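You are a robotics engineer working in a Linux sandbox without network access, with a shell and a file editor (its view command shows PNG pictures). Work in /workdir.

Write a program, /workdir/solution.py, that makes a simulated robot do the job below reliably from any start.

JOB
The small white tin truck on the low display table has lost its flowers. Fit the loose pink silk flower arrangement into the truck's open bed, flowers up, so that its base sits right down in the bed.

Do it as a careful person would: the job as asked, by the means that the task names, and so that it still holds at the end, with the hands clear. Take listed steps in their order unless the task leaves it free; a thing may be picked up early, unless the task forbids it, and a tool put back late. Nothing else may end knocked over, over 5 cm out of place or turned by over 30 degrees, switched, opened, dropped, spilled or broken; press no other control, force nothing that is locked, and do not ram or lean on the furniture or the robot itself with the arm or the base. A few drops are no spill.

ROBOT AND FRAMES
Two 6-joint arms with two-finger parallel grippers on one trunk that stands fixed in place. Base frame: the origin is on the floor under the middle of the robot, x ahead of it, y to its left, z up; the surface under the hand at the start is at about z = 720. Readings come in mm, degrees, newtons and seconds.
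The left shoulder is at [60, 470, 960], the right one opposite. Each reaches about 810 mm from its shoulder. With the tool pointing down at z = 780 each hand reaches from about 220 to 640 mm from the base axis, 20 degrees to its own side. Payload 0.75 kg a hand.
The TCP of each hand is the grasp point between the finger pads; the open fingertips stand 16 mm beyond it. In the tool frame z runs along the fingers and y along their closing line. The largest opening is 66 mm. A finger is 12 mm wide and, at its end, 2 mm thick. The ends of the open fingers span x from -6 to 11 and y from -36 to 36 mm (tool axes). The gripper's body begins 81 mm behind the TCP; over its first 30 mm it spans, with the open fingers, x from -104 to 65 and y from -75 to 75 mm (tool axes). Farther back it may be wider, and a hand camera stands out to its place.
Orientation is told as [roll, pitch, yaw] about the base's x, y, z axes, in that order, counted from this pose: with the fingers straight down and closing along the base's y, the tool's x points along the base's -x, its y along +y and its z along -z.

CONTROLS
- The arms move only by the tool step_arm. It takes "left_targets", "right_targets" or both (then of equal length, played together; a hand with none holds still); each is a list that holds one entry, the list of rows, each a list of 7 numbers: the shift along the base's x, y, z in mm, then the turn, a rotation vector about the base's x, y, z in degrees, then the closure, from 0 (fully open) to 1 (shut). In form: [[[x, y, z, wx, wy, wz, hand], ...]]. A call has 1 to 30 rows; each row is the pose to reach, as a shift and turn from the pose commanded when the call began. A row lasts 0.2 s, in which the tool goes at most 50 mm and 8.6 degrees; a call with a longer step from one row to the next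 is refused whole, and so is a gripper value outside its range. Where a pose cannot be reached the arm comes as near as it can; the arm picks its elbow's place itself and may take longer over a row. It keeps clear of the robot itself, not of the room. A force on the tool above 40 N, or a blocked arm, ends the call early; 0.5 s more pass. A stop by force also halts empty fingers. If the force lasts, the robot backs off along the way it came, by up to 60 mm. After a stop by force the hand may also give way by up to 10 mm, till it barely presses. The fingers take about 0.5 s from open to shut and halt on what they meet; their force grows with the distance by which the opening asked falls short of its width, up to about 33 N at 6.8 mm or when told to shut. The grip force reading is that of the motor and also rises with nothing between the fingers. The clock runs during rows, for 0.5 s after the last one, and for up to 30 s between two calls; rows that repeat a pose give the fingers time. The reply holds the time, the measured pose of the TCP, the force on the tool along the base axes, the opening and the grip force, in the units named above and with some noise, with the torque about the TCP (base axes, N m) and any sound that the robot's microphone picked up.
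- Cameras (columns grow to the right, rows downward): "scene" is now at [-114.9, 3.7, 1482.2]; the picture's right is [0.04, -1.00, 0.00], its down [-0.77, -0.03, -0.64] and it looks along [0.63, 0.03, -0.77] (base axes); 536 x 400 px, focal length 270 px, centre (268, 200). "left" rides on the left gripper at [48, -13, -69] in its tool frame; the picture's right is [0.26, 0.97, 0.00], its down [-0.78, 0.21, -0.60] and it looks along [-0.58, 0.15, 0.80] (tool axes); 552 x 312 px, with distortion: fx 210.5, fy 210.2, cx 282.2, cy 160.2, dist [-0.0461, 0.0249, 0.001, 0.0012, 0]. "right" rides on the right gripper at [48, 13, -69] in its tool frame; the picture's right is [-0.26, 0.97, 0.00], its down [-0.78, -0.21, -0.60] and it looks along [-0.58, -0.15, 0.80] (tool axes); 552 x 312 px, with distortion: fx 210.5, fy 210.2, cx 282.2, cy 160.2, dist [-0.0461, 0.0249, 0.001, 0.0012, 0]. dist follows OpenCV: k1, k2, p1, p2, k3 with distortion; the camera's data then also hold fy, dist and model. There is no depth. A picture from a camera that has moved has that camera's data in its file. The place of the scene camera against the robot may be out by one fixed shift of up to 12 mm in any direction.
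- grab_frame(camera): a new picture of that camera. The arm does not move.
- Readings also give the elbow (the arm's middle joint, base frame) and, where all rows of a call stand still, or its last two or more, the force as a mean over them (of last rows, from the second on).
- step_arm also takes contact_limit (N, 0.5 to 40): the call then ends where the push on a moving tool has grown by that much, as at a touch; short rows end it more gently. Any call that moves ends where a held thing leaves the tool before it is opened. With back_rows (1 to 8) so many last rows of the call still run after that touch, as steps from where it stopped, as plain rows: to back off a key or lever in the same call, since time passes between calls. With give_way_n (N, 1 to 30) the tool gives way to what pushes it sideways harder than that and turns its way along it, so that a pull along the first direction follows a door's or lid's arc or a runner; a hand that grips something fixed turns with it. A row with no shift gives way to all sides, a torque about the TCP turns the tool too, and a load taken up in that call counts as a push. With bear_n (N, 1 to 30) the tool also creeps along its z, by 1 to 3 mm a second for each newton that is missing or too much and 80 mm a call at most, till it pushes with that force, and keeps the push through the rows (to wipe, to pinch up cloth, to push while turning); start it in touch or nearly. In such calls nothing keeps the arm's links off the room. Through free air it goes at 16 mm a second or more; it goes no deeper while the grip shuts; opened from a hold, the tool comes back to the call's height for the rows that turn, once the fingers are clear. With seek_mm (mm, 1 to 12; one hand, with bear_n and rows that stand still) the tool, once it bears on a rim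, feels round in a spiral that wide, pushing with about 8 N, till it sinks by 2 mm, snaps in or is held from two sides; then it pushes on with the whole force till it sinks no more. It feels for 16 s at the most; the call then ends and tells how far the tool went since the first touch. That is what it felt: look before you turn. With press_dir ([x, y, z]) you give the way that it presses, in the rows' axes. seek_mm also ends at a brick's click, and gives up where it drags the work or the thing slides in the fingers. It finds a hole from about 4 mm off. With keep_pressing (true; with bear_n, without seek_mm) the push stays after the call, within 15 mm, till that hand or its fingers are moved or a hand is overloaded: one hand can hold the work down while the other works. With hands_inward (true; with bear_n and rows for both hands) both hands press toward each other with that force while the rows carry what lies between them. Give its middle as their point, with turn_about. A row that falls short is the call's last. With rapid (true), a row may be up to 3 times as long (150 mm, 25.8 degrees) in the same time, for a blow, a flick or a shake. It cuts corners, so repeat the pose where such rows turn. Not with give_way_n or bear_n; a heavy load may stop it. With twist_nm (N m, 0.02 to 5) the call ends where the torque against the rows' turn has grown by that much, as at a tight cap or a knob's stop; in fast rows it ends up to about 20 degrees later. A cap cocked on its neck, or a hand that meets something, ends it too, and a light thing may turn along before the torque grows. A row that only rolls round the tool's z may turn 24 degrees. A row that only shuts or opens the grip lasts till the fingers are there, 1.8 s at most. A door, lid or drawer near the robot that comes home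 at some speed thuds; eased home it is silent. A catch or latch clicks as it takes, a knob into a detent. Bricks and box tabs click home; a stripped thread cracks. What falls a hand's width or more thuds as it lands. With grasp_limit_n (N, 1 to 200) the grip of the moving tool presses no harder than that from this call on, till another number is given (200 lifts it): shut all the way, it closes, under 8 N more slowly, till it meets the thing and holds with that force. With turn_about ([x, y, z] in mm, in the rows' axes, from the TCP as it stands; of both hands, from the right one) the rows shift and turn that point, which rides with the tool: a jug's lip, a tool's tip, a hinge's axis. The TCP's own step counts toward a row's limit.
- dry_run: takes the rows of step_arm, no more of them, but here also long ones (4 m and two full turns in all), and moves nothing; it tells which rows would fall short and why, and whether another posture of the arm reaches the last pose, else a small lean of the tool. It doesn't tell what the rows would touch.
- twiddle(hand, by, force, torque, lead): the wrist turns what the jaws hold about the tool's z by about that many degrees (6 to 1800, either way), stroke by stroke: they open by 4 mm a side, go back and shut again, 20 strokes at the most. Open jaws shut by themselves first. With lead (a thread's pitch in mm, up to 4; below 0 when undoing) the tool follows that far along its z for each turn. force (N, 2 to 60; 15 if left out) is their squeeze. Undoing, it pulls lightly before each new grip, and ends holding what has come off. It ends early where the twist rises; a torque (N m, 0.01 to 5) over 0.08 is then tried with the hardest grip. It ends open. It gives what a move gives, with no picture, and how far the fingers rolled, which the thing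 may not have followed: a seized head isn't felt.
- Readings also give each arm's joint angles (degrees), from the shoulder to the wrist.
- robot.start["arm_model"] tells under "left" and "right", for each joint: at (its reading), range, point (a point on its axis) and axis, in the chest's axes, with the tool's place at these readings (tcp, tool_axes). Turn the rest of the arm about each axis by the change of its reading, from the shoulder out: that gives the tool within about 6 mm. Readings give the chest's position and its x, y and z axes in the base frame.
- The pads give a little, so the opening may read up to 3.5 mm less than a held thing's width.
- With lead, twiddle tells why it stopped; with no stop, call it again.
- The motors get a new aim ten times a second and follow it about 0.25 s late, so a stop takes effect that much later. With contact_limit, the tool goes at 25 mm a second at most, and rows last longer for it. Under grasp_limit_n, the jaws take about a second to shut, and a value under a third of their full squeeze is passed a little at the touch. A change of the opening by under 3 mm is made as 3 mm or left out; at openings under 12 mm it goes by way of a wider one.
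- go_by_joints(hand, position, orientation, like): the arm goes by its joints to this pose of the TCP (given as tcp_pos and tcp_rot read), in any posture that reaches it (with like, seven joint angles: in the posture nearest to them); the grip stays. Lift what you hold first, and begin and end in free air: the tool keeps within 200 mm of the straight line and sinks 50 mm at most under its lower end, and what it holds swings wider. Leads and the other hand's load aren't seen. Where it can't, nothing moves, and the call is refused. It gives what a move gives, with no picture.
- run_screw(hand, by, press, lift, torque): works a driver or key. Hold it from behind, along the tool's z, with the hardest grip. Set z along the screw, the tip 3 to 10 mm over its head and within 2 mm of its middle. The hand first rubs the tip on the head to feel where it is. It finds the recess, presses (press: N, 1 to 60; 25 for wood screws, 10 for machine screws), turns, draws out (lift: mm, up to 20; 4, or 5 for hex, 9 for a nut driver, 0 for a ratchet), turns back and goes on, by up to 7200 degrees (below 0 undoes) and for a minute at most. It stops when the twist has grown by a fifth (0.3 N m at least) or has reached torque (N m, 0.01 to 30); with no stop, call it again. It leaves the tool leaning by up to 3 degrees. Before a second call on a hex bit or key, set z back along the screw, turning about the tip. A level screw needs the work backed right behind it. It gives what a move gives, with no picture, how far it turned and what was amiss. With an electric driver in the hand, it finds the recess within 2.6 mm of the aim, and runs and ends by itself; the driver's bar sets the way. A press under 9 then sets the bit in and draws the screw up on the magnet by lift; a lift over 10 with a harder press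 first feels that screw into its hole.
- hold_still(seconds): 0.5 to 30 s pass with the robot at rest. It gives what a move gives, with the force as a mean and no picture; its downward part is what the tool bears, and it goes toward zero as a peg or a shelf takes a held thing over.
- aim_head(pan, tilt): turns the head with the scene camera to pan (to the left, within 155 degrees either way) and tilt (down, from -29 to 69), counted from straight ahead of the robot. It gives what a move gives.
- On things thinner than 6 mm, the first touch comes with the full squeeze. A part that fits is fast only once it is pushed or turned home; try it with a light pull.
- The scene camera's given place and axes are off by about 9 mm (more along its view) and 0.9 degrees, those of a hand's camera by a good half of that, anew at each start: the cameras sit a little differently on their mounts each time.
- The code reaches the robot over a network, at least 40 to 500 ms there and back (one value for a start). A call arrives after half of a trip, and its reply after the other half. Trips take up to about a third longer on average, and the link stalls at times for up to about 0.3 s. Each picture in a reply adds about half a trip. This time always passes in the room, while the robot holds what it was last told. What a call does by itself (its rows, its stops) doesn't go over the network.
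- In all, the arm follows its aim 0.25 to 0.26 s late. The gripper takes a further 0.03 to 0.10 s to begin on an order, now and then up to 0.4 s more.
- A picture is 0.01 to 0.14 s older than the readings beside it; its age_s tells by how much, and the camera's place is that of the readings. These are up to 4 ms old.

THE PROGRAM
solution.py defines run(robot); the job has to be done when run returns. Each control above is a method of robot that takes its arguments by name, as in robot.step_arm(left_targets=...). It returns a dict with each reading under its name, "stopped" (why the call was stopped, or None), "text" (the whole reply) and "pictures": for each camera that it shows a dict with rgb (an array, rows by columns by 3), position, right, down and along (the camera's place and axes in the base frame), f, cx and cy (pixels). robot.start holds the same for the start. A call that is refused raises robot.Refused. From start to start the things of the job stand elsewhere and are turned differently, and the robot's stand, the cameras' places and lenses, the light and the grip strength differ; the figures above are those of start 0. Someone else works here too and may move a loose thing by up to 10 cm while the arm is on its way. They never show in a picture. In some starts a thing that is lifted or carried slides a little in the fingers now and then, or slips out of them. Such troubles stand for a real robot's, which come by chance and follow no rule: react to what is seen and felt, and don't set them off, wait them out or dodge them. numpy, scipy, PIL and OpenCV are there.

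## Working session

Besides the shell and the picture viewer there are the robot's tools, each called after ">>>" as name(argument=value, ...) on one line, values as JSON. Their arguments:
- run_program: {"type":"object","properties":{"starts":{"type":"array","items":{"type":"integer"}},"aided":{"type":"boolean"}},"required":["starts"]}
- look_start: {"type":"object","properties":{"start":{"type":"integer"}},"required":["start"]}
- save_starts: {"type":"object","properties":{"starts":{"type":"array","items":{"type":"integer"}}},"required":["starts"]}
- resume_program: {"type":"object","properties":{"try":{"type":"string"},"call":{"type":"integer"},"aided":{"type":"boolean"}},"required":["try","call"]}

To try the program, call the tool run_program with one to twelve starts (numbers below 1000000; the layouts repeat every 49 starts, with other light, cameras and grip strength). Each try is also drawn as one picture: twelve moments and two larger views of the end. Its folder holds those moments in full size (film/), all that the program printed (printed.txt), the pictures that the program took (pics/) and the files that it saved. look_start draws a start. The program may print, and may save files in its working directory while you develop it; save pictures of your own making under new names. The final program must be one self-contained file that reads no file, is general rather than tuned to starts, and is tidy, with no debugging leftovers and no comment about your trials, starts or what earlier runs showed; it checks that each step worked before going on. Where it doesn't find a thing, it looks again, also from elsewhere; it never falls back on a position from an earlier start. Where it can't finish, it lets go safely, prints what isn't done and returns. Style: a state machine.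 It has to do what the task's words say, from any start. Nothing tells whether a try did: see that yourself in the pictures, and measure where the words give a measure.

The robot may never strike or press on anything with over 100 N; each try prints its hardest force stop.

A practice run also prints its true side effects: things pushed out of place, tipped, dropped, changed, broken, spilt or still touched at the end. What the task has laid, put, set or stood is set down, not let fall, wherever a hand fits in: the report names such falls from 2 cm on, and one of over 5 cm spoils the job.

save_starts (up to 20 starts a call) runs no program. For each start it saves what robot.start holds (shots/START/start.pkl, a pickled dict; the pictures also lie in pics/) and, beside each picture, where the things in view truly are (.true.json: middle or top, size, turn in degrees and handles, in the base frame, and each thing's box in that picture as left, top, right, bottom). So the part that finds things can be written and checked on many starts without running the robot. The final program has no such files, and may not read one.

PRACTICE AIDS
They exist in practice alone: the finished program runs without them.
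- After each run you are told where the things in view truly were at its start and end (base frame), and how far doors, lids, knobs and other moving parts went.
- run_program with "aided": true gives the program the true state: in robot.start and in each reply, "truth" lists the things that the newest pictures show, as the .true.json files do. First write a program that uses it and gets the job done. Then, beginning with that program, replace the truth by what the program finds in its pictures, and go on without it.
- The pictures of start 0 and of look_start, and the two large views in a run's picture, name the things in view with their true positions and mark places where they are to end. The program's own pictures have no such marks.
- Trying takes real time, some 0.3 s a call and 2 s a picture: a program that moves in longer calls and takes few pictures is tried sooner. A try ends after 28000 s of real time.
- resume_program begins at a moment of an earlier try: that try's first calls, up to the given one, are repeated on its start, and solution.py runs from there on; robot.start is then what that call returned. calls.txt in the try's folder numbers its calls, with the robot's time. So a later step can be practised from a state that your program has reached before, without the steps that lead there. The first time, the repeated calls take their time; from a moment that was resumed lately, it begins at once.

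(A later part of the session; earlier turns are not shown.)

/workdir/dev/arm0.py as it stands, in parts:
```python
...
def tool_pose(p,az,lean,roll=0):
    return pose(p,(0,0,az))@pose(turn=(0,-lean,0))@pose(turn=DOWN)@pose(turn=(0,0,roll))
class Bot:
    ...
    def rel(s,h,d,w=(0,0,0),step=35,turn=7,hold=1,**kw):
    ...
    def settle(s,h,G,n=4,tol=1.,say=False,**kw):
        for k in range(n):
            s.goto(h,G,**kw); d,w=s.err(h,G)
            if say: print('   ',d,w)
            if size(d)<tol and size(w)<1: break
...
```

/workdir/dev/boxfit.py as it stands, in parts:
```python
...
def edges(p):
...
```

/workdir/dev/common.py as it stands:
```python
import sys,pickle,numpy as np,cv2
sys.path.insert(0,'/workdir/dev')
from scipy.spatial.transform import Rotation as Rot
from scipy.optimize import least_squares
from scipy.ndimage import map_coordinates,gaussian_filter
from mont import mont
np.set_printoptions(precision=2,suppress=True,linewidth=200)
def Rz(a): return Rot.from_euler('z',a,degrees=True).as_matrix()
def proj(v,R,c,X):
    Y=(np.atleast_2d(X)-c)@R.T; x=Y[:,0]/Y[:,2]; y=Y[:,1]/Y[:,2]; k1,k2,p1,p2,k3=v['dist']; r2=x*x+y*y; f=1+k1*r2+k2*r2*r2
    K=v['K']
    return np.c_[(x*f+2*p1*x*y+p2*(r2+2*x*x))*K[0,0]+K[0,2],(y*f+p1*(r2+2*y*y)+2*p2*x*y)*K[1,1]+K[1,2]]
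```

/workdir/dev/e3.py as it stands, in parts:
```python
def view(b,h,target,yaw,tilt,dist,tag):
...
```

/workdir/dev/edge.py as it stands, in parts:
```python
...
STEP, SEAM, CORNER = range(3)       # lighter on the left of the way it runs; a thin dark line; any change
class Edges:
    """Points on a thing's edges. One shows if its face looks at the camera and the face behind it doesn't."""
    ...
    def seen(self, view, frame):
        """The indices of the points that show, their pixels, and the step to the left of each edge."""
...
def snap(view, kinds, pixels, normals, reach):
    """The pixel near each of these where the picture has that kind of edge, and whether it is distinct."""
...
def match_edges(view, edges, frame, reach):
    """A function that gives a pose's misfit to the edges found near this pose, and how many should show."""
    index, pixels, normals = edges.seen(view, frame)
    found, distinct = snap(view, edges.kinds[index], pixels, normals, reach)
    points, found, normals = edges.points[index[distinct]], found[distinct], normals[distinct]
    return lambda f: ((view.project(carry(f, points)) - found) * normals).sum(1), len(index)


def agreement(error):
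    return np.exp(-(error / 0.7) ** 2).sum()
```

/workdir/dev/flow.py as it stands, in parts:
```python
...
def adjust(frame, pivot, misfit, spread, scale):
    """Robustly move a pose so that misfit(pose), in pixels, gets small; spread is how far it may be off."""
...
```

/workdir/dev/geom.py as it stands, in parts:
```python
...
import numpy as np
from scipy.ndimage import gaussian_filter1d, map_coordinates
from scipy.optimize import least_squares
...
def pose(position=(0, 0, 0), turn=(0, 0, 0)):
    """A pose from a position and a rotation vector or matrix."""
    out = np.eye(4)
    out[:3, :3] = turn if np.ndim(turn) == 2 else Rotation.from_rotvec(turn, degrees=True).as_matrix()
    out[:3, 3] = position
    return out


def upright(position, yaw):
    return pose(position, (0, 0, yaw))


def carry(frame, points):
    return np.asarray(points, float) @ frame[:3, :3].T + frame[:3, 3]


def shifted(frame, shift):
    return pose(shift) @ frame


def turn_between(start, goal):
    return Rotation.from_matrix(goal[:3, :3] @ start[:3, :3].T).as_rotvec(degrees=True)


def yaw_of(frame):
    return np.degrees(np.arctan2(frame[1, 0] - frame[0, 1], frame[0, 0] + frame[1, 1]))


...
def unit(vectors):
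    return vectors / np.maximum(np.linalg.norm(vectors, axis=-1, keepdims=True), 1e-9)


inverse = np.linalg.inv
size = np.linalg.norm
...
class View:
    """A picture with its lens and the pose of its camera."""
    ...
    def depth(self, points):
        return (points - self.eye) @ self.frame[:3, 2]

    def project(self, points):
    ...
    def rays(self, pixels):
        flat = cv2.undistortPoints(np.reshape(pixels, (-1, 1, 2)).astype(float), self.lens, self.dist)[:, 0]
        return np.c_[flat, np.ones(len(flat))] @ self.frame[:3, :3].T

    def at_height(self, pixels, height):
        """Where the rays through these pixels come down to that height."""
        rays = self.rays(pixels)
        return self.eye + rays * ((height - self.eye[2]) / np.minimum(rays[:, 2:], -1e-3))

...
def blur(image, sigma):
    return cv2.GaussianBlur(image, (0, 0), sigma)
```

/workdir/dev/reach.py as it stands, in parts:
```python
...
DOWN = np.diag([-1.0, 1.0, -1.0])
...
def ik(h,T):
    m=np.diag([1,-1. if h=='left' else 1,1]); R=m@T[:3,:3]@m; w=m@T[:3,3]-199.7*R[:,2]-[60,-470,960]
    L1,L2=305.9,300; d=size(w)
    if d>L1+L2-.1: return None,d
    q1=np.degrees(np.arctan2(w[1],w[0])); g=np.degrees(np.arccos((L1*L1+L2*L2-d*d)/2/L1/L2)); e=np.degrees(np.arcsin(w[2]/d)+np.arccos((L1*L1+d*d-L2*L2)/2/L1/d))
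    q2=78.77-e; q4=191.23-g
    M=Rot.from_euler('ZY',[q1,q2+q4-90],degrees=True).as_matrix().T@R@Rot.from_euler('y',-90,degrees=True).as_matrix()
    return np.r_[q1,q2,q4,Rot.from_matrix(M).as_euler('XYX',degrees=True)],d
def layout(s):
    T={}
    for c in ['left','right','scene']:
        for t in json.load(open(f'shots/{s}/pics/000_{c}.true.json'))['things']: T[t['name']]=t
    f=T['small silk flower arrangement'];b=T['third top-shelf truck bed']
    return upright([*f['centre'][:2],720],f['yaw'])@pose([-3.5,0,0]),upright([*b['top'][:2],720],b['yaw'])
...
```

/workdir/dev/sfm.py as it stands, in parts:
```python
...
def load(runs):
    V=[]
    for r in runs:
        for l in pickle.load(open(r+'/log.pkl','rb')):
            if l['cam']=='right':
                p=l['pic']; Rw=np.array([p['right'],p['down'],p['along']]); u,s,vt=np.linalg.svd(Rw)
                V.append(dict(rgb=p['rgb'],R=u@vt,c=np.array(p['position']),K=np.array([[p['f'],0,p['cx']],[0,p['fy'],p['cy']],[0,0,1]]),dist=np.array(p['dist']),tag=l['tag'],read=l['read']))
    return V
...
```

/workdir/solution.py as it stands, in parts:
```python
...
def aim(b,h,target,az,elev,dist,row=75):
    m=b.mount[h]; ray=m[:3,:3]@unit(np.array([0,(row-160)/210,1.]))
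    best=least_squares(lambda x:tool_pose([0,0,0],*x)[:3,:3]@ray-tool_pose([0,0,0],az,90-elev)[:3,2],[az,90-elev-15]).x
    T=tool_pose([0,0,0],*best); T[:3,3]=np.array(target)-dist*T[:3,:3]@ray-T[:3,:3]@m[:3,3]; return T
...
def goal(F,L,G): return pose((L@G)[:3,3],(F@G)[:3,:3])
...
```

View /tmp/a.png

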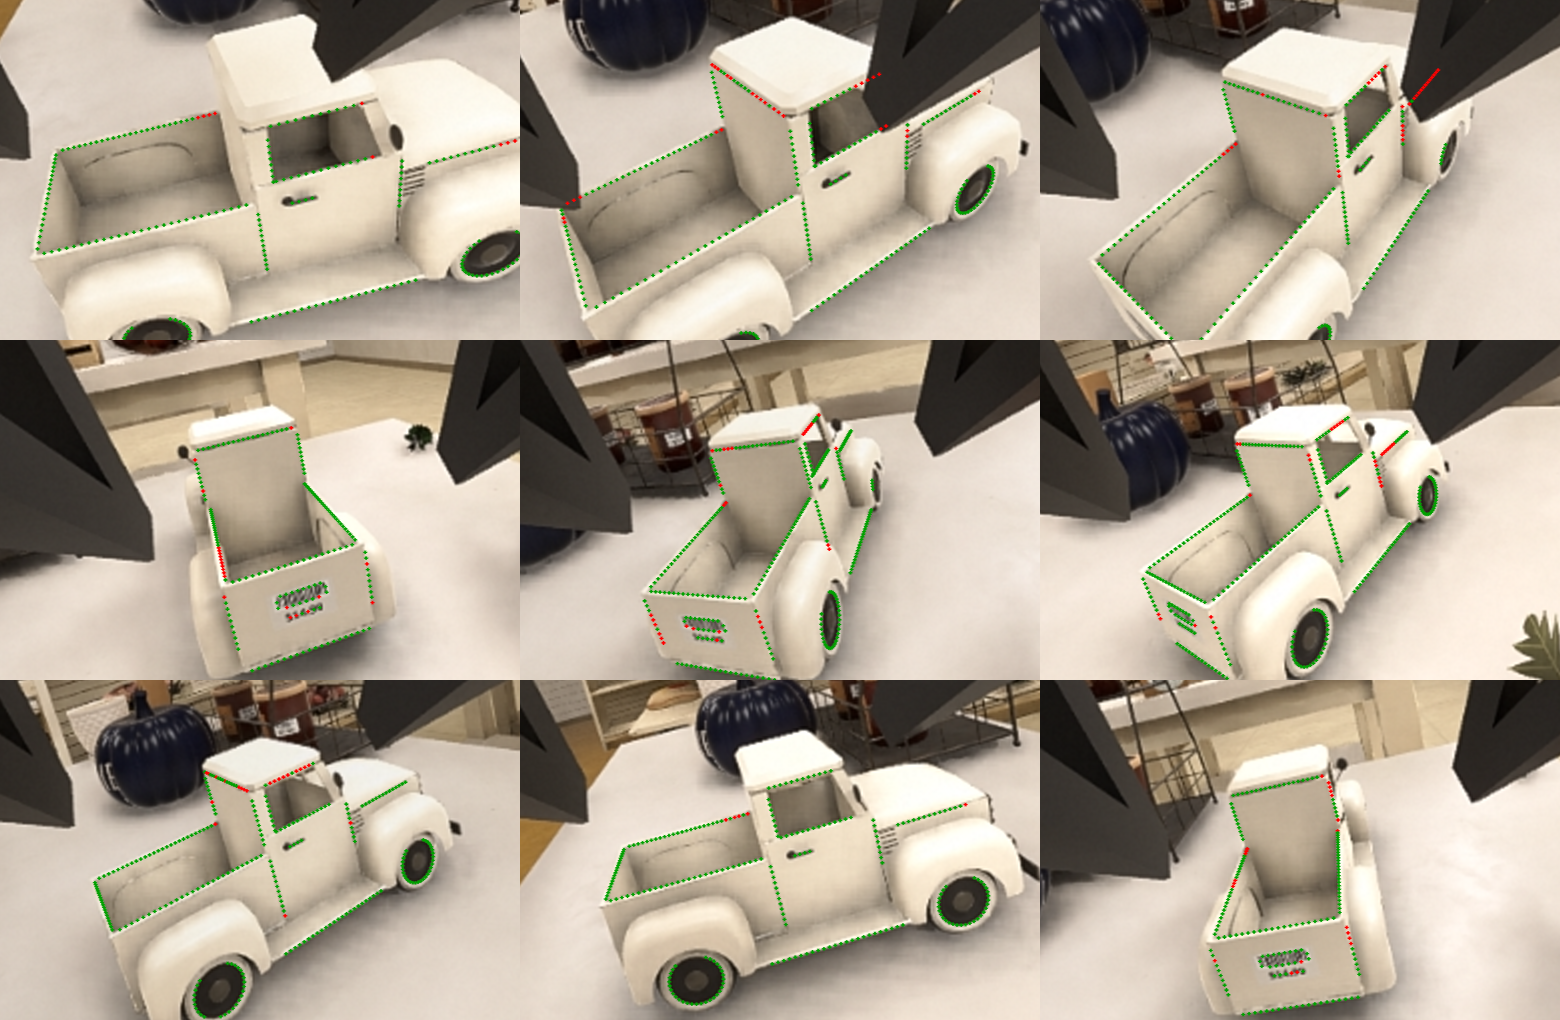

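```bash
cd /workdir; cat >> dev/edge.py <<'E'


def slide_edges(view, edges, guesses, reach, stride):
    """Slide each guessed pose over the picture to where its edges run the picture's way; best first."""
    gx, gy = (cv2.Sobel(blur(view.grey, 0.7), cv2.CV_32F, *way) / 8 for way in ((1, 0), (0, 1)))
    spread = 0.6 * stride + 0.4
    energy = blur(gx * gx + gy * gy, spread) + 2
    grain = np.dstack([blur(gx * gx - gy * gy, spread), blur(2 * gx * gy, spread)]) / energy[..., None]
    grain = np.pad(grain, ((reach, reach), (reach, reach), (0, 0)))
    windows = sliding_window_view(grain, (2 * reach + 1, 2 * reach + 1), (0, 1))[..., ::stride, ::stride]
    ranked = []
    for frame in guesses:
        index, pixels, normals = edges.seen(view, frame)
        if len(index) < 20:
            continue
        ways = np.c_[normals[:, 0] ** 2 - normals[:, 1] ** 2, 2 * normals.prod(1)].astype(np.float32)
        cols, rows = pixels.round().astype(int).T
        votes = np.tensordot(ways, windows[rows, cols], 2) / (len(index) + 25)
        shift = np.array(np.unravel_index(votes.argmax(), votes.shape))[::-1] * stride - reach
        ranked.append((votes.max(), frame, pixels.mean(0), shift))
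    ranked.sort(key=lambda entry: -entry[0])
    for _, frame, pixel, shift in ranked:
        before, after = view.rays([pixel, pixel + shift])
        yield shifted(frame, (after - before) * view.depth(carry(frame, edges.points.mean(0))))
E
sed -i 's/^from scipy.ndimage/from numpy.lib.stride_tricks import sliding_window_view\nfrom scipy.ndimage/' dev/geom.py
cat > dev/truck.py <<'E'


# ---------------------------------------------------------------- the truck
# Its frame: origin on the table under the middle of the bed, x toward the cab.

BED_FLOOR, BED_RIM = 31.0, 87.0
BED = np.array([113.0, 79.0])
TRUCK_MIDDLE = np.array([50.0, 0.0, 70.0])
UP, RIGHT, REAR, NONE = (0, 0, 1), (0, -1, 0), (-1, 0, 0), (0, 0, 0)


def wheel(x):
    angles = np.radians(np.arange(60, -241, -25))
    return np.c_[x + 18 * np.cos(angles), np.full(len(angles), -60), 27 + 18 * np.sin(angles)]


def with_left_side(chains):
    mirror = np.array([1, -1, 1])
    return [(kind, face * side, NONE, (corners * side)[::side[1]])
            for kind, face, corners in chains for side in (np.abs(mirror), mirror)]


TRUCK_MARKS = with_left_side([
    (STEP, UP, [(42, -39.6, 86.7), (-56.7, -39.6, 86.7), (-56.7, 0, 86.7)]),           # rim
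    (STEP, RIGHT, wheel(-8.7)), (STEP, RIGHT, wheel(177.6)),
    (STEP, RIGHT, [(120, -39.5, 97.8), (69, -39.5, 97.8)]),                             # window
    (STEP, RIGHT, [(67.9, -42, 100), (67.9, -42, 135.1), (112, -42, 135.1)]),
    (SEAM, RIGHT, [(57.9, -42, 34), (57.9, -42, 83)]),                                  # door
    (SEAM, RIGHT, [(134, -42, 60), (134, -42, 94)]),
    (SEAM, RIGHT, [(75, -43.4, 84.3), (88, -43.4, 84.3)]),
    (SEAM, RIGHT, [(152, -38.7, 82.4), (198, -38.7, 82.4)]),                            # hood
    (STEP, RIGHT, [(40, -61.7, 24.6), (135, -61.7, 24.6)]),                             # running board
    (SEAM, REAR, [(56.7, 0, 135.5), (56.7, -38, 135.5)]),                               # cab
    (CORNER, REAR, [(56.7, -41.8, 93), (56.7, -41.8, 130)]),
    (STEP, REAR, [(-59.3, 0, 70.1), (-59.3, -15, 70.1), (-59.3, -15, 61.5)]),           # price label
    (SEAM, REAR, [(-59.3, 0, 54.1), (-59.3, -11, 54.1)]),
    (STEP, REAR, [(-59.3, 0, 27), (-59.3, -40, 27)]),                                   # tailgate
    (CORNER, REAR, [(-59.3, -42.3, 45), (-59.3, -42.3, 83)]),
])
TRUCK_TOP = with_left_side([
    (CORNER, UP, [(-45, -62, 53), (28, -62, 53)]), (CORNER, UP, [(148, -62, 53), (212, -62, 53)]),   # fenders
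    (CORNER, UP, [(60, 0, 143), (60, -40, 143), (117, -40, 143), (117, 0, 143)]),                    # roof
])
TRUCK = Edges(TRUCK_MARKS, 4)
TRUCK_ROUGHLY = Edges(TRUCK_MARKS + TRUCK_TOP, 12)


def fit_truck(view, frame, reaches=(4, 3, 2, 1.5)):
    """Refine the truck's pose; also gives the share of its edges that agree."""
    for reach in reaches:
        misfit, count = match_edges(view, TRUCK, frame, reach)
        frame = adjust(frame, TRUCK_MIDDLE, misfit, [10, 10, 10, 3, 3, 3], 0.3 * reach)
    return frame, agreement(misfit(frame)) / (count + 30)


def best_truck(view, guesses, reach, stride):
    slid = itertools.islice(slide_edges(view, TRUCK_ROUGHLY, guesses, reach, stride), 10)
    fits = [fit_truck(view, frame) for frame in slid]
    if not fits:
        return None, 0.0
    return fit_truck(view, max(fits, key=lambda fit: fit[1])[0], (2, 1.5))


def search_truck(view, table):
    """Look for the truck in the whole picture, wherever an arm could reach it."""
    height, width = view.grey.shape
    pixels = np.mgrid[20:width:40, 20:height:40].reshape(2, -1).T
    places = view.at_height(pixels, table + TRUCK_MIDDLE[2])
    places = places[(places[:, 0] > 200) & (size(places[:, :2], axis=1) < 750)]
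    guesses = (upright(place, yaw) @ pose(-TRUCK_MIDDLE) for place in places for yaw in range(-180, 180, 9))
    return best_truck(view, guesses, 22, 2)


def locate_truck(view, frame):
    """Look for the truck near this pose."""
    middle = carry(frame, TRUCK_MIDDLE)
    sight = middle - view.eye
    guesses = (pose(middle + farther * sight, roll * unit(sight)) @ upright(np.zeros(3), yaw) @ pose(-middle) @ frame
               for farther in (-0.1, -0.05, 0, 0.05, 0.1) for roll in (-5, 0, 5) for yaw in (-10, -5, 0, 5, 10))
    return best_truck(view, guesses, 48, 2)
E
cat > dev/lib.py <<'E'
from reach import *
for f in ('flow','fing','edge','truck'): exec(open(f'/workdir/dev/{f}.py').read())
import time
def start(s): return pickle.load(open(f'/workdir/shots/{s}/start.pkl','rb'))
def readT(r,h): return pose(r[h+'_tcp_pos'],Rot.from_euler('xyz',r[h+'_tcp_rot'],degrees=True).as_matrix()@DOWN)
def draw(v,E,F,s=2,half=(130,85),mid=(70,0,65),flip=True):
    i,px,nm=E.seen(v,F); fo,ok=snap(v,E.kinds[i],px,nm,1.5)
    c=v.project(carry(F,mid)); o=np.round(c-half).astype(int)
    im=cv2.warpAffine(v.rgb,np.array([[s,0,-o[0]*s],[0,s,-o[1]*s]],float),(2*half[0]*s,2*half[1]*s),flags=cv2.INTER_CUBIC).clip(0,255).astype(np.uint8)
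    for p,f,k in zip(px,fo,ok):
        cv2.circle(im,tuple(((p-o)*s*16).astype(int).tolist()),16,(0,160,0) if k and size(f-p)<.6 else (255,0,0),-1,16,4)
    return im[::-1,::-1].copy() if flip else im
E
cat > /tmp/t.py <<'E'
import sys; sys.path.insert(0,'dev')
from lib import *
cam=sys.argv[1]; out=[]
for s in range(49):
    S=start(s); F,B=layout(s); v=View(S['pictures'][cam]); t=time.time()
    T,q=search_truck(v,720); t=time.time()-t
    if T is None: out.append(f'{s}:none'); continue
    d=size(T[:2,3]-B[:2,3]); a=(yaw_of(T)-yaw_of(B)+180)%360-180
    out.append(f"{s}:{q:.2f}{'ok' if d<60 and abs(a)<12 else 'BAD'}({d:.0f},{a:.0f})")
print(cam,round(t,1),' '.join(out))
E
OMP_NUM_THREADS=1 python3 /tmp/t.py left & OMP_NUM_THREADS=1 python3 /tmp/t.py scene; wait
```

```text
scene 3.2 0:0.58ok(9,1) 1:0.56ok(11,-0) 2:0.69BAD(339,-179) 3:0.66ok(31,-0) 4:0.51BAD(435,179) 5:0.65ok(15,-0) 6:0.46ok(47,-1) 7:0.63ok(18,-1) 8:0.59ok(20,-0) 9:0.55ok(29,-0) 10:0.57BAD(19,-179) 11:0.59ok(24,-1) 12:0.66ok(8,-0) 13:0.60ok(2,-2) 14:0.53BAD(8,-180) 15:0.66ok(20,-0) 16:0.60ok(6,-1) 17:0.63BAD(42,179) 18:0.57ok(8,1) 19:0.56ok(22,-1) 20:0.60ok(28,0) 21:0.64ok(24,-0) 22:0.63ok(12,-1) 23:0.61ok(25,-0) 24:0.36BAD(357,172) 25:0.63ok(24,-1) 26:0.62ok(17,-1) 27:0.60ok(21,1) 28:0.62ok(14,-2) 29:0.63ok(16,0) 30:0.67ok(12,-0) 31:0.60ok(17,-2) 32:0.60BAD(88,-180) 33:0.53ok(18,-4) 34:0.57BAD(28,178) 35:0.58ok(7,-2) 36:0.50BAD(69,180) 37:0.49BAD(446,166) 38:0.57BAD(44,179) 39:0.64ok(8,-2) 40:0.50BAD(23,178) 41:0.55ok(26,-2) 42:0.56ok(25,-1) 43:0.40BAD(114,-171) 44:0.50BAD(405,179) 45:0.64ok(8,-0) 46:0.65ok(14,-0) 47:0.53BAD(40,-178) 48:0.65ok(6,-1)
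left 7.7 0:0.68ok(25,4) 1:0.61ok(5,1) 2:0.63ok(11,-1) 3:0.47BAD(42,178) 4:0.55ok(30,-1) 5:0.64ok(25,-1) 6:0.44ok(7,-0) 7:0.28BAD(92,-10) 8:0.40ok(10,-2) 9:0.26BAD(110,-15) 10:0.73ok(19,3) 11:0.66ok(12,-1) 12:0.51BAD(41,-177) 13:0.71ok(19,5) 14:0.50ok(15,-1) 15:0.36BAD(37,-179) 16:0.43BAD(17,175) 17:0.44ok(11,-2) 18:0.63ok(8,1) 19:0.16BAD(24,-24) 20:0.53BAD(70,-4) 21:0.68ok(29,1) 22:0.57ok(17,1) 23:0.52BAD(21,-179) 24:0.61ok(21,-3) 25:0.58ok(22,-4) 26:0.25ok(10,-7) 27:0.59ok(21,-4) 28:0.49BAD(7,-178) 29:0.56ok(27,3) 30:0.53ok(29,0) 31:0.68ok(10,-1) 32:0.58ok(34,2) 33:0.61ok(7,2) 34:0.65ok(32,-5) 35:0.67ok(15,0) 36:0.27BAD(222,128) 37:0.54ok(7,-2) 38:0.58ok(18,3) 39:0.59ok(17,10) 40:0.61ok(5,-2) 41:0.75ok(11,2) 42:0.38ok(21,-1) 43:0.67ok(7,1) 44:0.55ok(23,-2) 45:0.45ok(22,0) 46:0.63ok(13,1) 47:0.30BAD(160,-174) 48:0.30BAD(555,-103)
```

```bash
cd /workdir; python3 - <<'E'
s=open('dev/truck.py').read()
s=s.replace("also gives the share of its edges that agree.","also gives how many more of its edge points agree than would by chance.")
s=s.replace("agreement(misfit(frame)) / (count + 30)","agreement(misfit(frame)) - 0.35 * count")
open('dev/truck.py','w').write(s)
s=open('dev/edge.py').read()
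s=s.replace("/ (len(index) + 25)","/ np.sqrt(len(index))")
open('dev/edge.py','w').write(s)
E
sed -i 's/{q:.2f}/{q:.0f}/' /tmp/t.py; OMP_NUM_THREADS=1 python3 /tmp/t.py left & OMP_NUM_THREADS=1 python3 /tmp/t.py scene; wait
```

```text
scene 4.0 0:56ok(9,1) 1:52ok(12,-0) 2:73ok(20,1) 3:71ok(31,-0) 4:26BAD(435,179) 5:69ok(15,-0) 6:31ok(47,-1) 7:66ok(18,-1) 8:58ok(20,-0) 9:49ok(29,-0) 10:8BAD(614,88) 11:57ok(24,-1) 12:72ok(8,-0) 13:59ok(2,-2) 14:29BAD(8,-180) 15:72ok(20,-0) 16:59ok(6,-1) 17:39BAD(42,179) 18:54ok(8,1) 19:52ok(22,-1) 20:60ok(28,0) 21:68ok(24,-0) 22:65ok(12,-1) 23:62ok(25,-0) 24:5BAD(670,89) 25:65ok(24,-1) 26:64ok(17,-1) 27:60ok(21,1) 28:64ok(14,-2) 29:65ok(16,0) 30:74ok(12,-0) 31:60ok(17,-2) 32:64ok(22,-0) 33:46ok(18,-4) 34:52ok(10,-0) 35:56ok(7,-2) 36:26BAD(69,180) 37:20ok(51,8) 38:46ok(4,-2) 39:67ok(8,-2) 40:20BAD(148,-177) 41:51ok(26,-2) 42:51ok(25,-1) 43:17ok(29,4) 44:24BAD(403,-1) 45:66ok(8,-0) 46:69ok(14,-0) 47:44ok(22,2) 48:69ok(6,-1)
left 7.4 0:76ok(25,4) 1:46ok(5,1) 2:65ok(11,-1) 3:22BAD(42,178) 4:74ok(25,0) 5:51ok(25,-1) 6:29ok(7,-0) 7:-3BAD(92,-10) 8:20ok(10,-2) 9:5BAD(181,127) 10:86ok(19,3) 11:71ok(12,-1) 12:36ok(29,3) 13:82ok(19,5) 14:40ok(15,-1) 15:8BAD(37,-179) 16:18BAD(17,175) 17:28ok(11,-2) 18:49ok(8,1) 19:-1BAD(235,110) 20:46BAD(70,-4) 21:75ok(29,1) 22:41ok(17,1) 23:28BAD(21,-179) 24:62ok(21,-3) 25:42ok(22,-4) 26:-5ok(10,-7) 27:47ok(21,-4) 28:25ok(10,3) 29:52ok(27,3) 30:46ok(29,0) 31:74ok(10,-1) 32:55ok(34,2) 33:62ok(7,2) 34:69ok(32,-5) 35:72ok(15,0) 36:3BAD(215,117) 37:48ok(7,-2) 38:55ok(18,3) 39:44ok(17,10) 40:61ok(5,-2) 41:89ok(11,2) 42:16ok(21,-1) 43:73ok(7,1) 44:50ok(23,-2) 45:28ok(22,0) 46:66ok(13,1) 47:6BAD(160,-174) 48:7BAD(555,-103)
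```

```bash
cd /workdir; cat > dev/e9.py <<'E'
def run(robot):
    b=Bot(robot); h='left'; rng=np.random.default_rng(0)
    G=tool_pose([400,100,975],-23,15); b.settle(h,G,n=2)
    rows=[(np.zeros(6),b.T(h),b.last[h+'_joint angles'],b.last['time_s'],b.last[h+'_ft_force'],0)]; cum=np.zeros(6)
    for k in range(110):
        sc=rng.choice([2,5,10,20]); d=rng.normal(size=6)*sc*np.array([1,1,1,.15,.15,.15])-.3*cum
        if k%10==9: d*=0
        cum+=d; hold=int(rng.integers(0,2)); b.rel(h,d[:3],d[3:],step=15,hold=hold)
        rows.append((d,b.T(h),b.last[h+'_joint angles'],b.last['time_s'],b.last[h+'_ft_force'],hold))
    pickle.dump(rows,open('fr.pkl','wb'))
E
cat dev/geom.py dev/flow.py dev/fing.py dev/arm0.py dev/e9.py > solution.py
```

```text
(no output)
```

>>> run_program(starts=[4,1,2,9], aided=true)

```text
start 4: the program ran to its end; ended at 124 s after 112 calls; force stops 0; side effects: none; picture: runs/015_start4/film.png
truly, at the start (base frame, mm): small silk flower arrangement middle [412.0, -213.0, 793.0], turned -19.0 degrees; third top-shelf truck bed top [467.0, 50.0, 751.0], turned 0.0 degrees; third top-shelf truck rear wheels middle [458.0, 50.0, 747.0], turned to 0.0 degrees (shut 0.0, open 360.0); small tin truck middle [555.0, 50.0, 804.0], turned 0.0 degrees; boxwood sprig middle [747.0, -227.0, 740.0], turned 0.0 degrees
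truly, at the end (base frame, mm): small silk flower arrangement middle [412.0, -213.0, 793.0], turned -19.0 degrees; third top-shelf truck bed top [467.0, 50.0, 751.0], turned 0.0 degrees; third top-shelf truck rear wheels middle [458.0, 50.0, 747.0], turned to 0.0 degrees (shut 0.0, open 360.0); small tin truck middle [555.0, 50.0, 804.0], turned 0.0 degrees; third top-shelf truck front wheels middle [645.0, 50.0, 747.0], turned to 0.0 degrees (shut 0.0, open 360.0); boxwood sprig middle [747.0, -227.0, 740.0], turned 0.0 degrees; navy ceramic pumpkin middle [578.0, 468.0, 814.0], turned -93.0 degrees; jar candle middle [784.0, 330.0, 1004.0], turned -92.0 degrees
truly, parts that move: third top-shelf truck rear wheels turns from 0 (shut) to 360 (open) degrees: 0 at the start, 0 to 0 on the way, 0 at the end; third top-shelf truck front wheels turns from 0 (shut) to 360 (open) degrees: 0 at the start, 0 to 0 on the way, 0 at the end

start 1: the program ran to its end; ended at 126 s after 112 calls; force stops 0; side effects: none; picture: runs/015_start1/film.png
truly, at the start (base frame, mm): small silk flower arrangement middle [336.0, -209.0, 793.0], turned 159.0 degrees; third top-shelf truck bed top [417.0, 50.0, 751.0], turned 0.0 degrees; small tin truck middle [505.0, 50.0, 804.0], turned 0.0 degrees; third top-shelf truck front wheels middle [595.0, 50.0, 747.0], turned to 0.0 degrees (shut 0.0, open 360.0); boxwood sprig middle [697.0, -227.0, 740.0], turned 0.0 degrees
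truly, at the end (base frame, mm): small silk flower arrangement middle [336.0, -209.0, 793.0], turned 159.0 degrees; third top-shelf truck bed top [417.0, 50.0, 751.0], turned 0.0 degrees; small tin truck middle [505.0, 50.0, 804.0], turned 0.0 degrees; third top-shelf truck front wheels middle [595.0, 50.0, 747.0], turned to 0.0 degrees (shut 0.0, open 360.0); boxwood sprig middle [697.0, -227.0, 740.0], turned 0.0 degrees; jar candle middle [734.0, 330.0, 1004.0], turned -92.0 degrees; candle lid middle [734.0, 330.0, 1059.0], turned -92.0 degrees; candle lid middle [724.0, 340.0, 849.0], turned -124.0 degrees; navy ceramic pumpkin middle [528.0, 468.0, 814.0], turned -93.0 degrees
truly, parts that move: third top-shelf truck front wheels turns from 0 (shut) to 360 (open) degrees: 0 at the start, 0 to 0 on the way, 0 at the end

start 2: the program ran to its end; ended at 126 s after 112 calls; force stops 0; side effects: none; picture: runs/015_start2/film.png
truly, at the start (base frame, mm): small silk flower arrangement middle [349.0, -147.0, 793.0], turned 4.0 degrees; third top-shelf truck bed top [517.0, 100.0, 751.0], turned 0.0 degrees; small tin truck middle [605.0, 100.0, 804.0], turned 0.0 degrees
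truly, at the end (base frame, mm): small silk flower arrangement middle [349.0, -147.0, 793.0], turned 4.0 degrees; third top-shelf truck bed top [517.0, 100.0, 751.0], turned 0.0 degrees; small tin truck middle [605.0, 100.0, 804.0], turned 0.0 degrees

start 9: the program ran to its end; ended at 139 s after 112 calls; force stops 0; side effects: none; picture: runs/015_start9/film.png
truly, at the start (base frame, mm): small silk flower arrangement middle [459.0, -149.0, 793.0], turned 21.0 degrees; third top-shelf truck bed top [517.0, 50.0, 751.0], turned 0.0 degrees; third top-shelf truck rear wheels middle [508.0, 50.0, 747.0], turned to 0.0 degrees (shut 0.0, open 360.0); small tin truck middle [605.0, 50.0, 804.0], turned 0.0 degrees; third top-shelf truck front wheels middle [695.0, 50.0, 747.0], turned to 0.0 degrees (shut 0.0, open 360.0); navy ceramic pumpkin middle [628.0, 468.0, 814.0], turned -93.0 degrees
truly, at the end (base frame, mm): small silk flower arrangement middle [459.0, -149.0, 793.0], turned 21.0 degrees; third top-shelf truck bed top [517.0, 50.0, 751.0], turned 0.0 degrees; third top-shelf truck rear wheels middle [508.0, 50.0, 747.0], turned to 0.0 degrees (shut 0.0, open 360.0); small tin truck middle [605.0, 50.0, 804.0], turned 0.0 degrees; third top-shelf truck front wheels middle [695.0, 50.0, 747.0], turned to 0.0 degrees (shut 0.0, open 360.0)
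truly, parts that move: third top-shelf truck rear wheels turns from 0 (shut) to 360 (open) degrees: 0 at the start, 0 to 0 on the way, 0 at the end; third top-shelf truck front wheels turns from 0 (shut) to 360 (open) degrees: 0 at the start, 0 to 0 on the way, 0 at the end
```

```bash
cd /workdir; python3 -c "import matplotlib; print(matplotlib.__version__)"; cat > /tmp/t.py <<'E'
import sys; sys.path.insert(0,'dev')
from reach import *
W=np.full((4*230,6*260,3),255,np.uint8)
for r,s in enumerate((4,1,2,9)):
    R=pickle.load(open(f'runs/015_start{s}/fr.pkl','rb')); C=R[0][1].copy(); qc=[];qm=[];qr=[]
    for d,T,q,t,f,hold in R:
        C=pose(C[:3,3]+d[:3],pose(turn=d[3:])[:3,:3]@C[:3,:3]); qc.append(ik('left',C)[0]); qm.append(ik('left',T)[0]); qr.append(np.delete(q,2))
    qc,qm,qr=map(np.array,(qc,qm,qr)); lag=qc-qm; dq=np.diff(qm,axis=0); lag=lag[1:]
    if r==0: print(qm[0],qr[0],(qm-qr).std(0))
    for j in range(6):
        mid=(lag[:,j].max()+lag[:,j].min())/2
        cv2.rectangle(W,(j*260,r*230),(j*260+259,r*230+229),(0,0,0)); cv2.line(W,(j*260+130,r*230),(j*260+130,r*230+229),(200,200,200))
        for k in (-1,0,1): cv2.line(W,(j*260,r*230+115+k*70),(j*260+259,r*230+115+k*70),(200,200,200))
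        for k in range(len(dq)): cv2.circle(W,(int(j*260+130+np.clip(dq[k,j],-5,5)*25),int(r*230+115-(lag[k,j]-mid)*70)),2,(255,0,0) if R[k+1][5] else (0,0,255),-1)
        cv2.putText(W,f's{s} j{j} +-{lag[:,j].max()-mid:.2f}',(j*260+4,r*230+14),0,.45,(0,0,0))
cv2.imwrite('/tmp/a.png',W)
E
python3 /tmp/t.py
```

```text
[49.85 21.12 79.74 -7.16 66.46 29.09] [49.8 21.1 79.7 -7.2 66.5 29.1] [0.04 0.04 0.06 0.05 0.06 0.06]Traceback (most recent call last):
  File "<string>", line 1, in <module>
    import matplotlib; print(matplotlib.__version__)
    ^^^^^^^^^^^^^^^^^
ModuleNotFoundError: No module named 'matplotlib'
```

View /tmp/a.png

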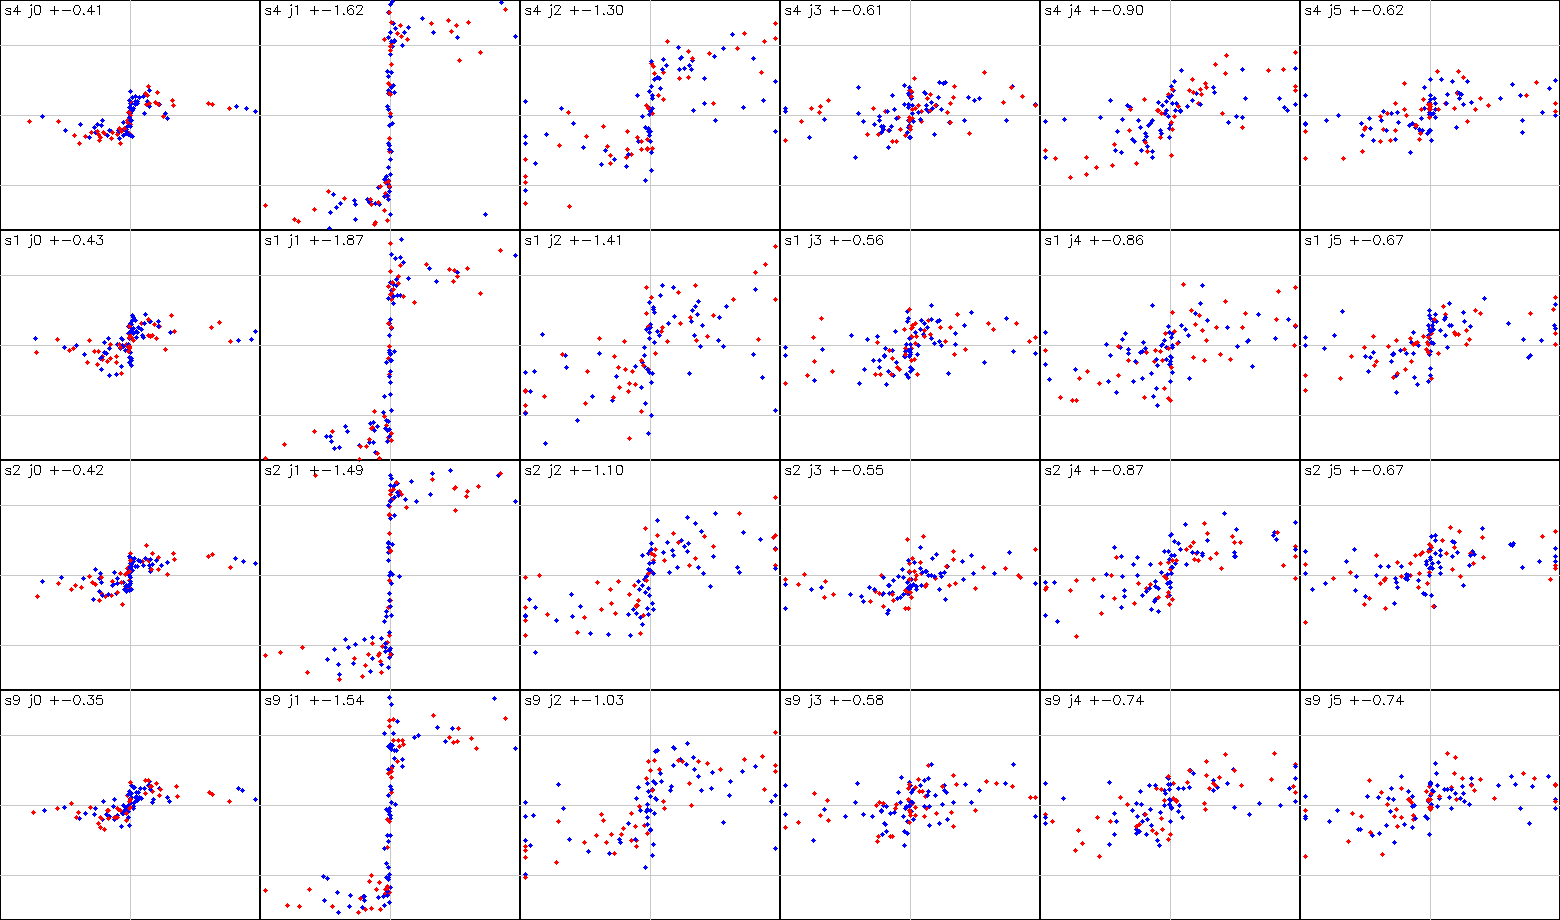

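```bash
cd /workdir; cat > dev/arms.py <<'E'


# ---------------------------------------------------------------- the arms

HANDS = ("left", "right")
SHOULDER = np.array([60.0, -470.0, 960.0])          # the right one; the left arm is reckoned as its mirror image
MIRROR = {"left": np.diag([1.0, -1, 1, 1]), "right": np.eye(4)}
UPPER_ARM, FOREARM, WRIST_TO_TCP, ELBOW_CRANK = 305.9, 300.0, 199.7, 11.23
JOINT_LOW, JOINT_HIGH = np.array([-100, -95, 24, -110, 12, -165]), np.array([120, 66, 165, 110, 120, 165])
JOINT_PLAY = np.array([0.22, 1.15, 0.55, 0.15, 0.3, 0.2])      # how far friction lets each joint trail its aim
DOWN = pose(turn=np.diag([-1.0, 1.0, -1.0]))
QUARTER = Rotation.from_euler("y", 90, degrees=True)


def pointing(position, heading, lean):
    """A tool pose whose fingers lean from straight down toward the heading, with the camera behind them."""
    return upright(position, heading) @ pose(turn=(0, -lean, 0)) @ DOWN


def joints_for(hand, tool):
    """The six joint angles that put the tool there; the arm is stretched where that is too far."""
    tool = MIRROR[hand] @ tool @ MIRROR[hand]
    wrist = tool[:3, 3] - WRIST_TO_TCP * tool[:3, 2] - SHOULDER
    span = np.clip(size(wrist), 50, UPPER_ARM + FOREARM - 0.01)
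    base = np.degrees(np.arctan2(wrist[1], wrist[0]))
    rise = np.degrees(np.arctan2(wrist[2], size(wrist[:2])))
    at_shoulder = np.degrees(np.arccos((UPPER_ARM ** 2 + span ** 2 - FOREARM ** 2) / (2 * UPPER_ARM * span)))
    at_elbow = np.degrees(np.arccos((UPPER_ARM ** 2 + FOREARM ** 2 - span ** 2) / (2 * UPPER_ARM * FOREARM)))
    shoulder, elbow = 90 - ELBOW_CRANK - rise - at_shoulder, 180 + ELBOW_CRANK - at_elbow
    forearm = Rotation.from_euler("ZY", [base, shoulder + elbow - 90], degrees=True)
    in_forearm = forearm.inv() * Rotation.from_matrix(tool[:3, :3]) * QUARTER.inv()
    return np.r_[base, shoulder, elbow, in_forearm.as_euler("XYX", degrees=True)]


def tool_at(hand, joints):
    base, shoulder, elbow = joints[:3]
    upper = Rotation.from_euler("ZY", [base, shoulder + ELBOW_CRANK - 90], degrees=True)
    forearm = Rotation.from_euler("ZY", [base, shoulder + elbow - 90], degrees=True)
    axes = (forearm * Rotation.from_euler("XYX", joints[3:], degrees=True) * QUARTER).as_matrix()
    position = SHOULDER + upper.apply([UPPER_ARM, 0, 0]) + forearm.apply([FOREARM, 0, 0]) + WRIST_TO_TCP * axes[:, 2]
    return MIRROR[hand] @ pose(position, axes) @ MIRROR[hand]


def leeway(hand, tool):
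    """By how many degrees the tightest joint stays inside its comfortable range; below 0 if out of reach."""
    joints = joints_for(hand, tool)
    return min((joints - JOINT_LOW).min(), (JOINT_HIGH - joints).min())


def route(hand, stops, speed, turn_rate):
    """Tool poses 0.2 s apart on straight lines through the stops, starting and ending gently."""
    joints = np.array([joints_for(hand, stop) for stop in stops])
    places = np.array([stop[:3, 3] for stop in stops])
    times = np.maximum(size(np.diff(places, axis=0), axis=1) / speed,
                       size(np.diff(joints[:, [0, 3, 4, 5]], axis=0), axis=1) / turn_rate)
    times = np.r_[0, np.cumsum(times + 1e-3)]
    share = np.linspace(0, 1, int(times[-1] / 0.2) + 3)[1:]
    moments = times[-1] * np.minimum(share * (0.6 + share * (2.05 - 1.65 * share)), 1)
    between = interp1d(times, np.c_[places, joints], axis=0)(moments)
    return [pose(row[:3], tool_at(hand, row[3:])[:3, :3]) for row in between]


class Body:
    """The robot with its latest readings. Moves are aimed from the measured pose and lead each joint by its play."""

    def __init__(self, robot):
        self.robot = robot
        self.reading = robot.start
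        self.closure = dict.fromkeys(HANDS, 0.0)
        self.lead = {hand: np.zeros(6) for hand in HANDS}
        self.mount = {}

    def tool(self, hand):
        turn = Rotation.from_euler("xyz", self.reading[hand + "_tcp_rot"], degrees=True)
        return pose(self.reading[hand + "_tcp_pos"], turn.as_matrix()) @ DOWN

    def gap(self, hand):
        return self.reading[hand + "_finger_gap"]

    def send(self, hand, rows, **options):
        rows = [[*map(float, row), self.closure[hand]] for row in rows]
        self.reading = self.robot.step_arm(**{hand + "_targets": [rows]}, **options)
        return not self.reading["stopped"]

    def set_fingers(self, hand, closure):
        self.closure[hand] = closure
        self.send(hand, np.zeros((2, 6)))

    def move(self, hand, *goals, speed=140, turn_rate=30, **options):
        """Go through these tool poses; False if something stopped the arm."""
        aimed = self.tool(hand)
        joints, lead = joints_for(hand, aimed), self.lead[hand]
        aims = []
        for tool in route(hand, [aimed, *goals], speed, turn_rate):
            joints, before = joints_for(hand, tool), joints
            lead = np.clip(lead + 8 * (joints - before), -JOINT_PLAY, JOINT_PLAY)
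            aims.append(tool_at(hand, joints + lead - self.lead[hand]))
        for first in range(0, len(aims), 30):
            part = aims[first:first + 30]
            if not self.send(hand, [np.r_[aim[:3, 3] - aimed[:3, 3], turn_between(aimed, aim)] for aim in part],
                             **options):
                self.lead[hand] = np.zeros(6)
                return False
            aimed = part[-1]
        self.lead[hand] = np.clip(lead + joints - joints_for(hand, self.tool(hand)), -JOINT_PLAY, JOINT_PLAY)
        return True
E
sed -i 's/^from scipy.ndimage/from scipy.interpolate import interp1d\nfrom scipy.ndimage/' dev/geom.py
cat > dev/e9.py <<'E'
import pickle
def run(robot):
    b=Body(robot); h='left'; rng=np.random.default_rng(0)
    G=pointing([400,100,975],-23,15); b.move(h,G); rows=[]
    for k in range(25):
        for kind in ('far','fix','fix2','down'):
            T=b.tool(h); t=b.reading['time_s']
            if kind=='far':
                H=pose(rng.normal(size=3)*[20,20,5])@G; b.move(h,shifted(H,[-80,-40,-60]),shifted(H,[-80,-40,10]),H)
            if kind=='fix': H=pose(T[:3,3]+rng.normal(size=3)*[6,6,4],pose(turn=rng.normal(size=3)*1.5)[:3,:3]@T[:3,:3]); b.move(h,H,speed=30,turn_rate=10)
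            if kind=='fix2': H=pose(T[:3,3]+rng.normal(size=3)*[2,2,1],pose(turn=rng.normal(size=3)*.3)[:3,:3]@T[:3,:3]); b.move(h,H,speed=30,turn_rate=10)
            if kind=='down': H=shifted(T,[0,0,-14]); b.move(h,H,speed=30)
            p=carry(inverse(H),H[:3,3]+[36,0,-128]); rows.append((kind,carry(b.tool(h),p)-carry(H,p),turn_between(H,b.tool(h)),b.reading['time_s']-t,joints_for(h,b.tool(h))-joints_for(h,H),joints_for(h,H)-joints_for(h,T)))
    pickle.dump(rows,open('fr.pkl','wb')); np.set_printoptions(precision=2,suppress=True)
    for kind in ('far','fix','fix2','down'):
        A=np.array([np.r_[r[1],r[2],r[3]] for r in rows if r[0]==kind]); print(kind,A.mean(0),A.std(0),np.abs(A[:,:2]).max(0))
E
cat dev/geom.py dev/arms.py dev/e9.py > solution.py; python3 - <<'E'
exec(open('/workdir/solution.py').read())
T=pointing([400,100,975],-23,15); q=joints_for('left',T); print(q,np.abs(tool_at('left',q)-T).max())
s=np.linspace(0,1,11); print(np.diff(s*(0.6+s*(2.05-1.65*s)))*10)
E
```

```text
[50.10572798 20.42963379 79.64532178 -7.37797023 66.68318089 29.24229529] 4.263256414560601e-14
[0.7885 1.0995 1.3115 1.4245 1.4385 1.3535 1.1695 0.8865 0.5045 0.0235]
```

>>> run_program(starts=[4,9], aided=true)

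```text
start 4: the program crashed; ended at 3 s after 2 calls; force stops 0; side effects: none; picture: runs/016_start4/film.png
truly, at the start (base frame, mm): small silk flower arrangement middle [412.0, -213.0, 793.0], turned -19.0 degrees; third top-shelf truck bed top [467.0, 50.0, 751.0], turned 0.0 degrees; third top-shelf truck rear wheels middle [458.0, 50.0, 747.0], turned to 0.0 degrees (shut 0.0, open 360.0); small tin truck middle [555.0, 50.0, 804.0], turned 0.0 degrees; boxwood sprig middle [747.0, -227.0, 740.0], turned 0.0 degrees
truly, at the end (base frame, mm): small silk flower arrangement middle [412.0, -213.0, 793.0], turned -19.0 degrees; third top-shelf truck bed top [467.0, 50.0, 751.0], turned 0.0 degrees; third top-shelf truck rear wheels middle [458.0, 50.0, 747.0], turned to 0.0 degrees (shut 0.0, open 360.0); small tin truck middle [555.0, 50.0, 804.0], turned 0.0 degrees; third top-shelf truck front wheels middle [645.0, 50.0, 747.0], turned to 0.0 degrees (shut 0.0, open 360.0); boxwood sprig middle [747.0, -227.0, 740.0], turned 0.0 degrees; navy ceramic pumpkin middle [578.0, 468.0, 814.0], turned -93.0 degrees; jar candle middle [784.0, 330.0, 1004.0], turned -92.0 degrees
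truly, parts that move: third top-shelf truck rear wheels turns from 0 (shut) to 360 (open) degrees: 0 at the start, 0 to 0 on the way, 0 at the end; third top-shelf truck front wheels turns from 0 (shut) to 360 (open) degrees: 0 at the start, 0 to 0 on the way, 0 at the end
Traceback (most recent call last):
  File "solution.py", line 220, in run
    H=pose(rng.normal(size=3)*[20,20,5])@G; b.move(h,shifted(H,[-80,-40,-60]),shifted(H,[-80,-40,10]),H)
                                            ~~~~~~^^^^^^^^^^^^^^^^^^^^^^^^^^^^^^^^^^^^^^^^^^^^^^^^^^^^^^
  File "solution.py", line 205, in move
    if not self.send(hand, [np.r_[aim[:3, 3] - aimed[:3, 3], turn_between(aimed, aim)] for aim in part],
           ~~~~~~~~~^^^^^^^^^^^^^^^^^^^^^^^^^^^^^^^^^^^^^^^^^^^^^^^^^^^^^^^^^^^^^^^^^^^^^^^^^^^^^^^^^^^^
  File "solution.py", line 187, in send
    self.reading = self.robot.step_arm(**{hand + "_targets": [rows]}, **options)
                   ~~~~~~~~~~~~~~~~~~~^^^^^^^^^^^^^^^^^^^^^^^^^^^^^^^^^^^^^^^^^^
Refused: row 5 steps farther than a row can; nothing moved

start 9: the program crashed; ended at 2 s after 2 calls; force stops 0; side effects: none; picture: runs/016_start9/film.png
truly, at the start (base frame, mm): small silk flower arrangement middle [459.0, -149.0, 793.0], turned 21.0 degrees; third top-shelf truck bed top [517.0, 50.0, 751.0], turned 0.0 degrees; third top-shelf truck rear wheels middle [508.0, 50.0, 747.0], turned to 0.0 degrees (shut 0.0, open 360.0); small tin truck middle [605.0, 50.0, 804.0], turned 0.0 degrees; third top-shelf truck front wheels middle [695.0, 50.0, 747.0], turned to 0.0 degrees (shut 0.0, open 360.0); navy ceramic pumpkin middle [628.0, 468.0, 814.0], turned -93.0 degrees
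truly, at the end (base frame, mm): small silk flower arrangement middle [459.0, -149.0, 793.0], turned 21.0 degrees; third top-shelf truck bed top [517.0, 50.0, 751.0], turned 0.0 degrees; third top-shelf truck rear wheels middle [508.0, 50.0, 747.0], turned to 0.0 degrees (shut 0.0, open 360.0); small tin truck middle [605.0, 50.0, 804.0], turned 0.0 degrees; third top-shelf truck front wheels middle [695.0, 50.0, 747.0], turned to 0.0 degrees (shut 0.0, open 360.0)
truly, parts that move: third top-shelf truck rear wheels turns from 0 (shut) to 360 (open) degrees: 0 at the start, 0 to 0 on the way, 0 at the end; third top-shelf truck front wheels turns from 0 (shut) to 360 (open) degrees: 0 at the start, 0 to 0 on the way, 0 at the end
Traceback (most recent call last):
  File "solution.py", line 220, in run
    H=pose(rng.normal(size=3)*[20,20,5])@G; b.move(h,shifted(H,[-80,-40,-60]),shifted(H,[-80,-40,10]),H)
                                            ~~~~~~^^^^^^^^^^^^^^^^^^^^^^^^^^^^^^^^^^^^^^^^^^^^^^^^^^^^^^
  File "solution.py", line 205, in move
    if not self.send(hand, [np.r_[aim[:3, 3] - aimed[:3, 3], turn_between(aimed, aim)] for aim in part],
           ~~~~~~~~~^^^^^^^^^^^^^^^^^^^^^^^^^^^^^^^^^^^^^^^^^^^^^^^^^^^^^^^^^^^^^^^^^^^^^^^^^^^^^^^^^^^^
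  File "solution.py", line 187, in send
    self.reading = self.robot.step_arm(**{hand + "_targets": [rows]}, **options)
                   ~~~~~~~~~~~~~~~~~~~^^^^^^^^^^^^^^^^^^^^^^^^^^^^^^^^^^^^^^^^^^
Refused: row 5 steps farther than a row can; nothing moved
```

```bash
cd /workdir; python3 - <<'E'
s=open('dev/arms.py').read()
s=s.replace("""        aims = []
""","""        aims = [aimed]
""").replace("""            aims.append(tool_at(hand, joints + lead - self.lead[hand]))
        for first in range(0, len(aims), 30):""","""            aims += row_steps(aims[-1], tool_at(hand, joints + lead - self.lead[hand]))
        for first in range(1, len(aims), 30):""")
s=s.replace("""class Body:""",'''def row_steps(start, goal):
    """Poses on the way to the goal, no farther apart than a row may step."""
    shift, turn = goal[:3, 3] - start[:3, 3], turn_between(start, goal)
    count = int(max(size(shift) / 48, size(turn) / 8.2)) + 1
    return [pose(start[:3, 3] + share * shift, pose(turn=share * turn)[:3, :3] @ start[:3, :3])
            for share in np.arange(1, count + 1) / count]


class Body:''')
open('dev/arms.py','w').write(s)
E
cat dev/geom.py dev/arms.py dev/e9.py > solution.py
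```

```text
(no output)
```

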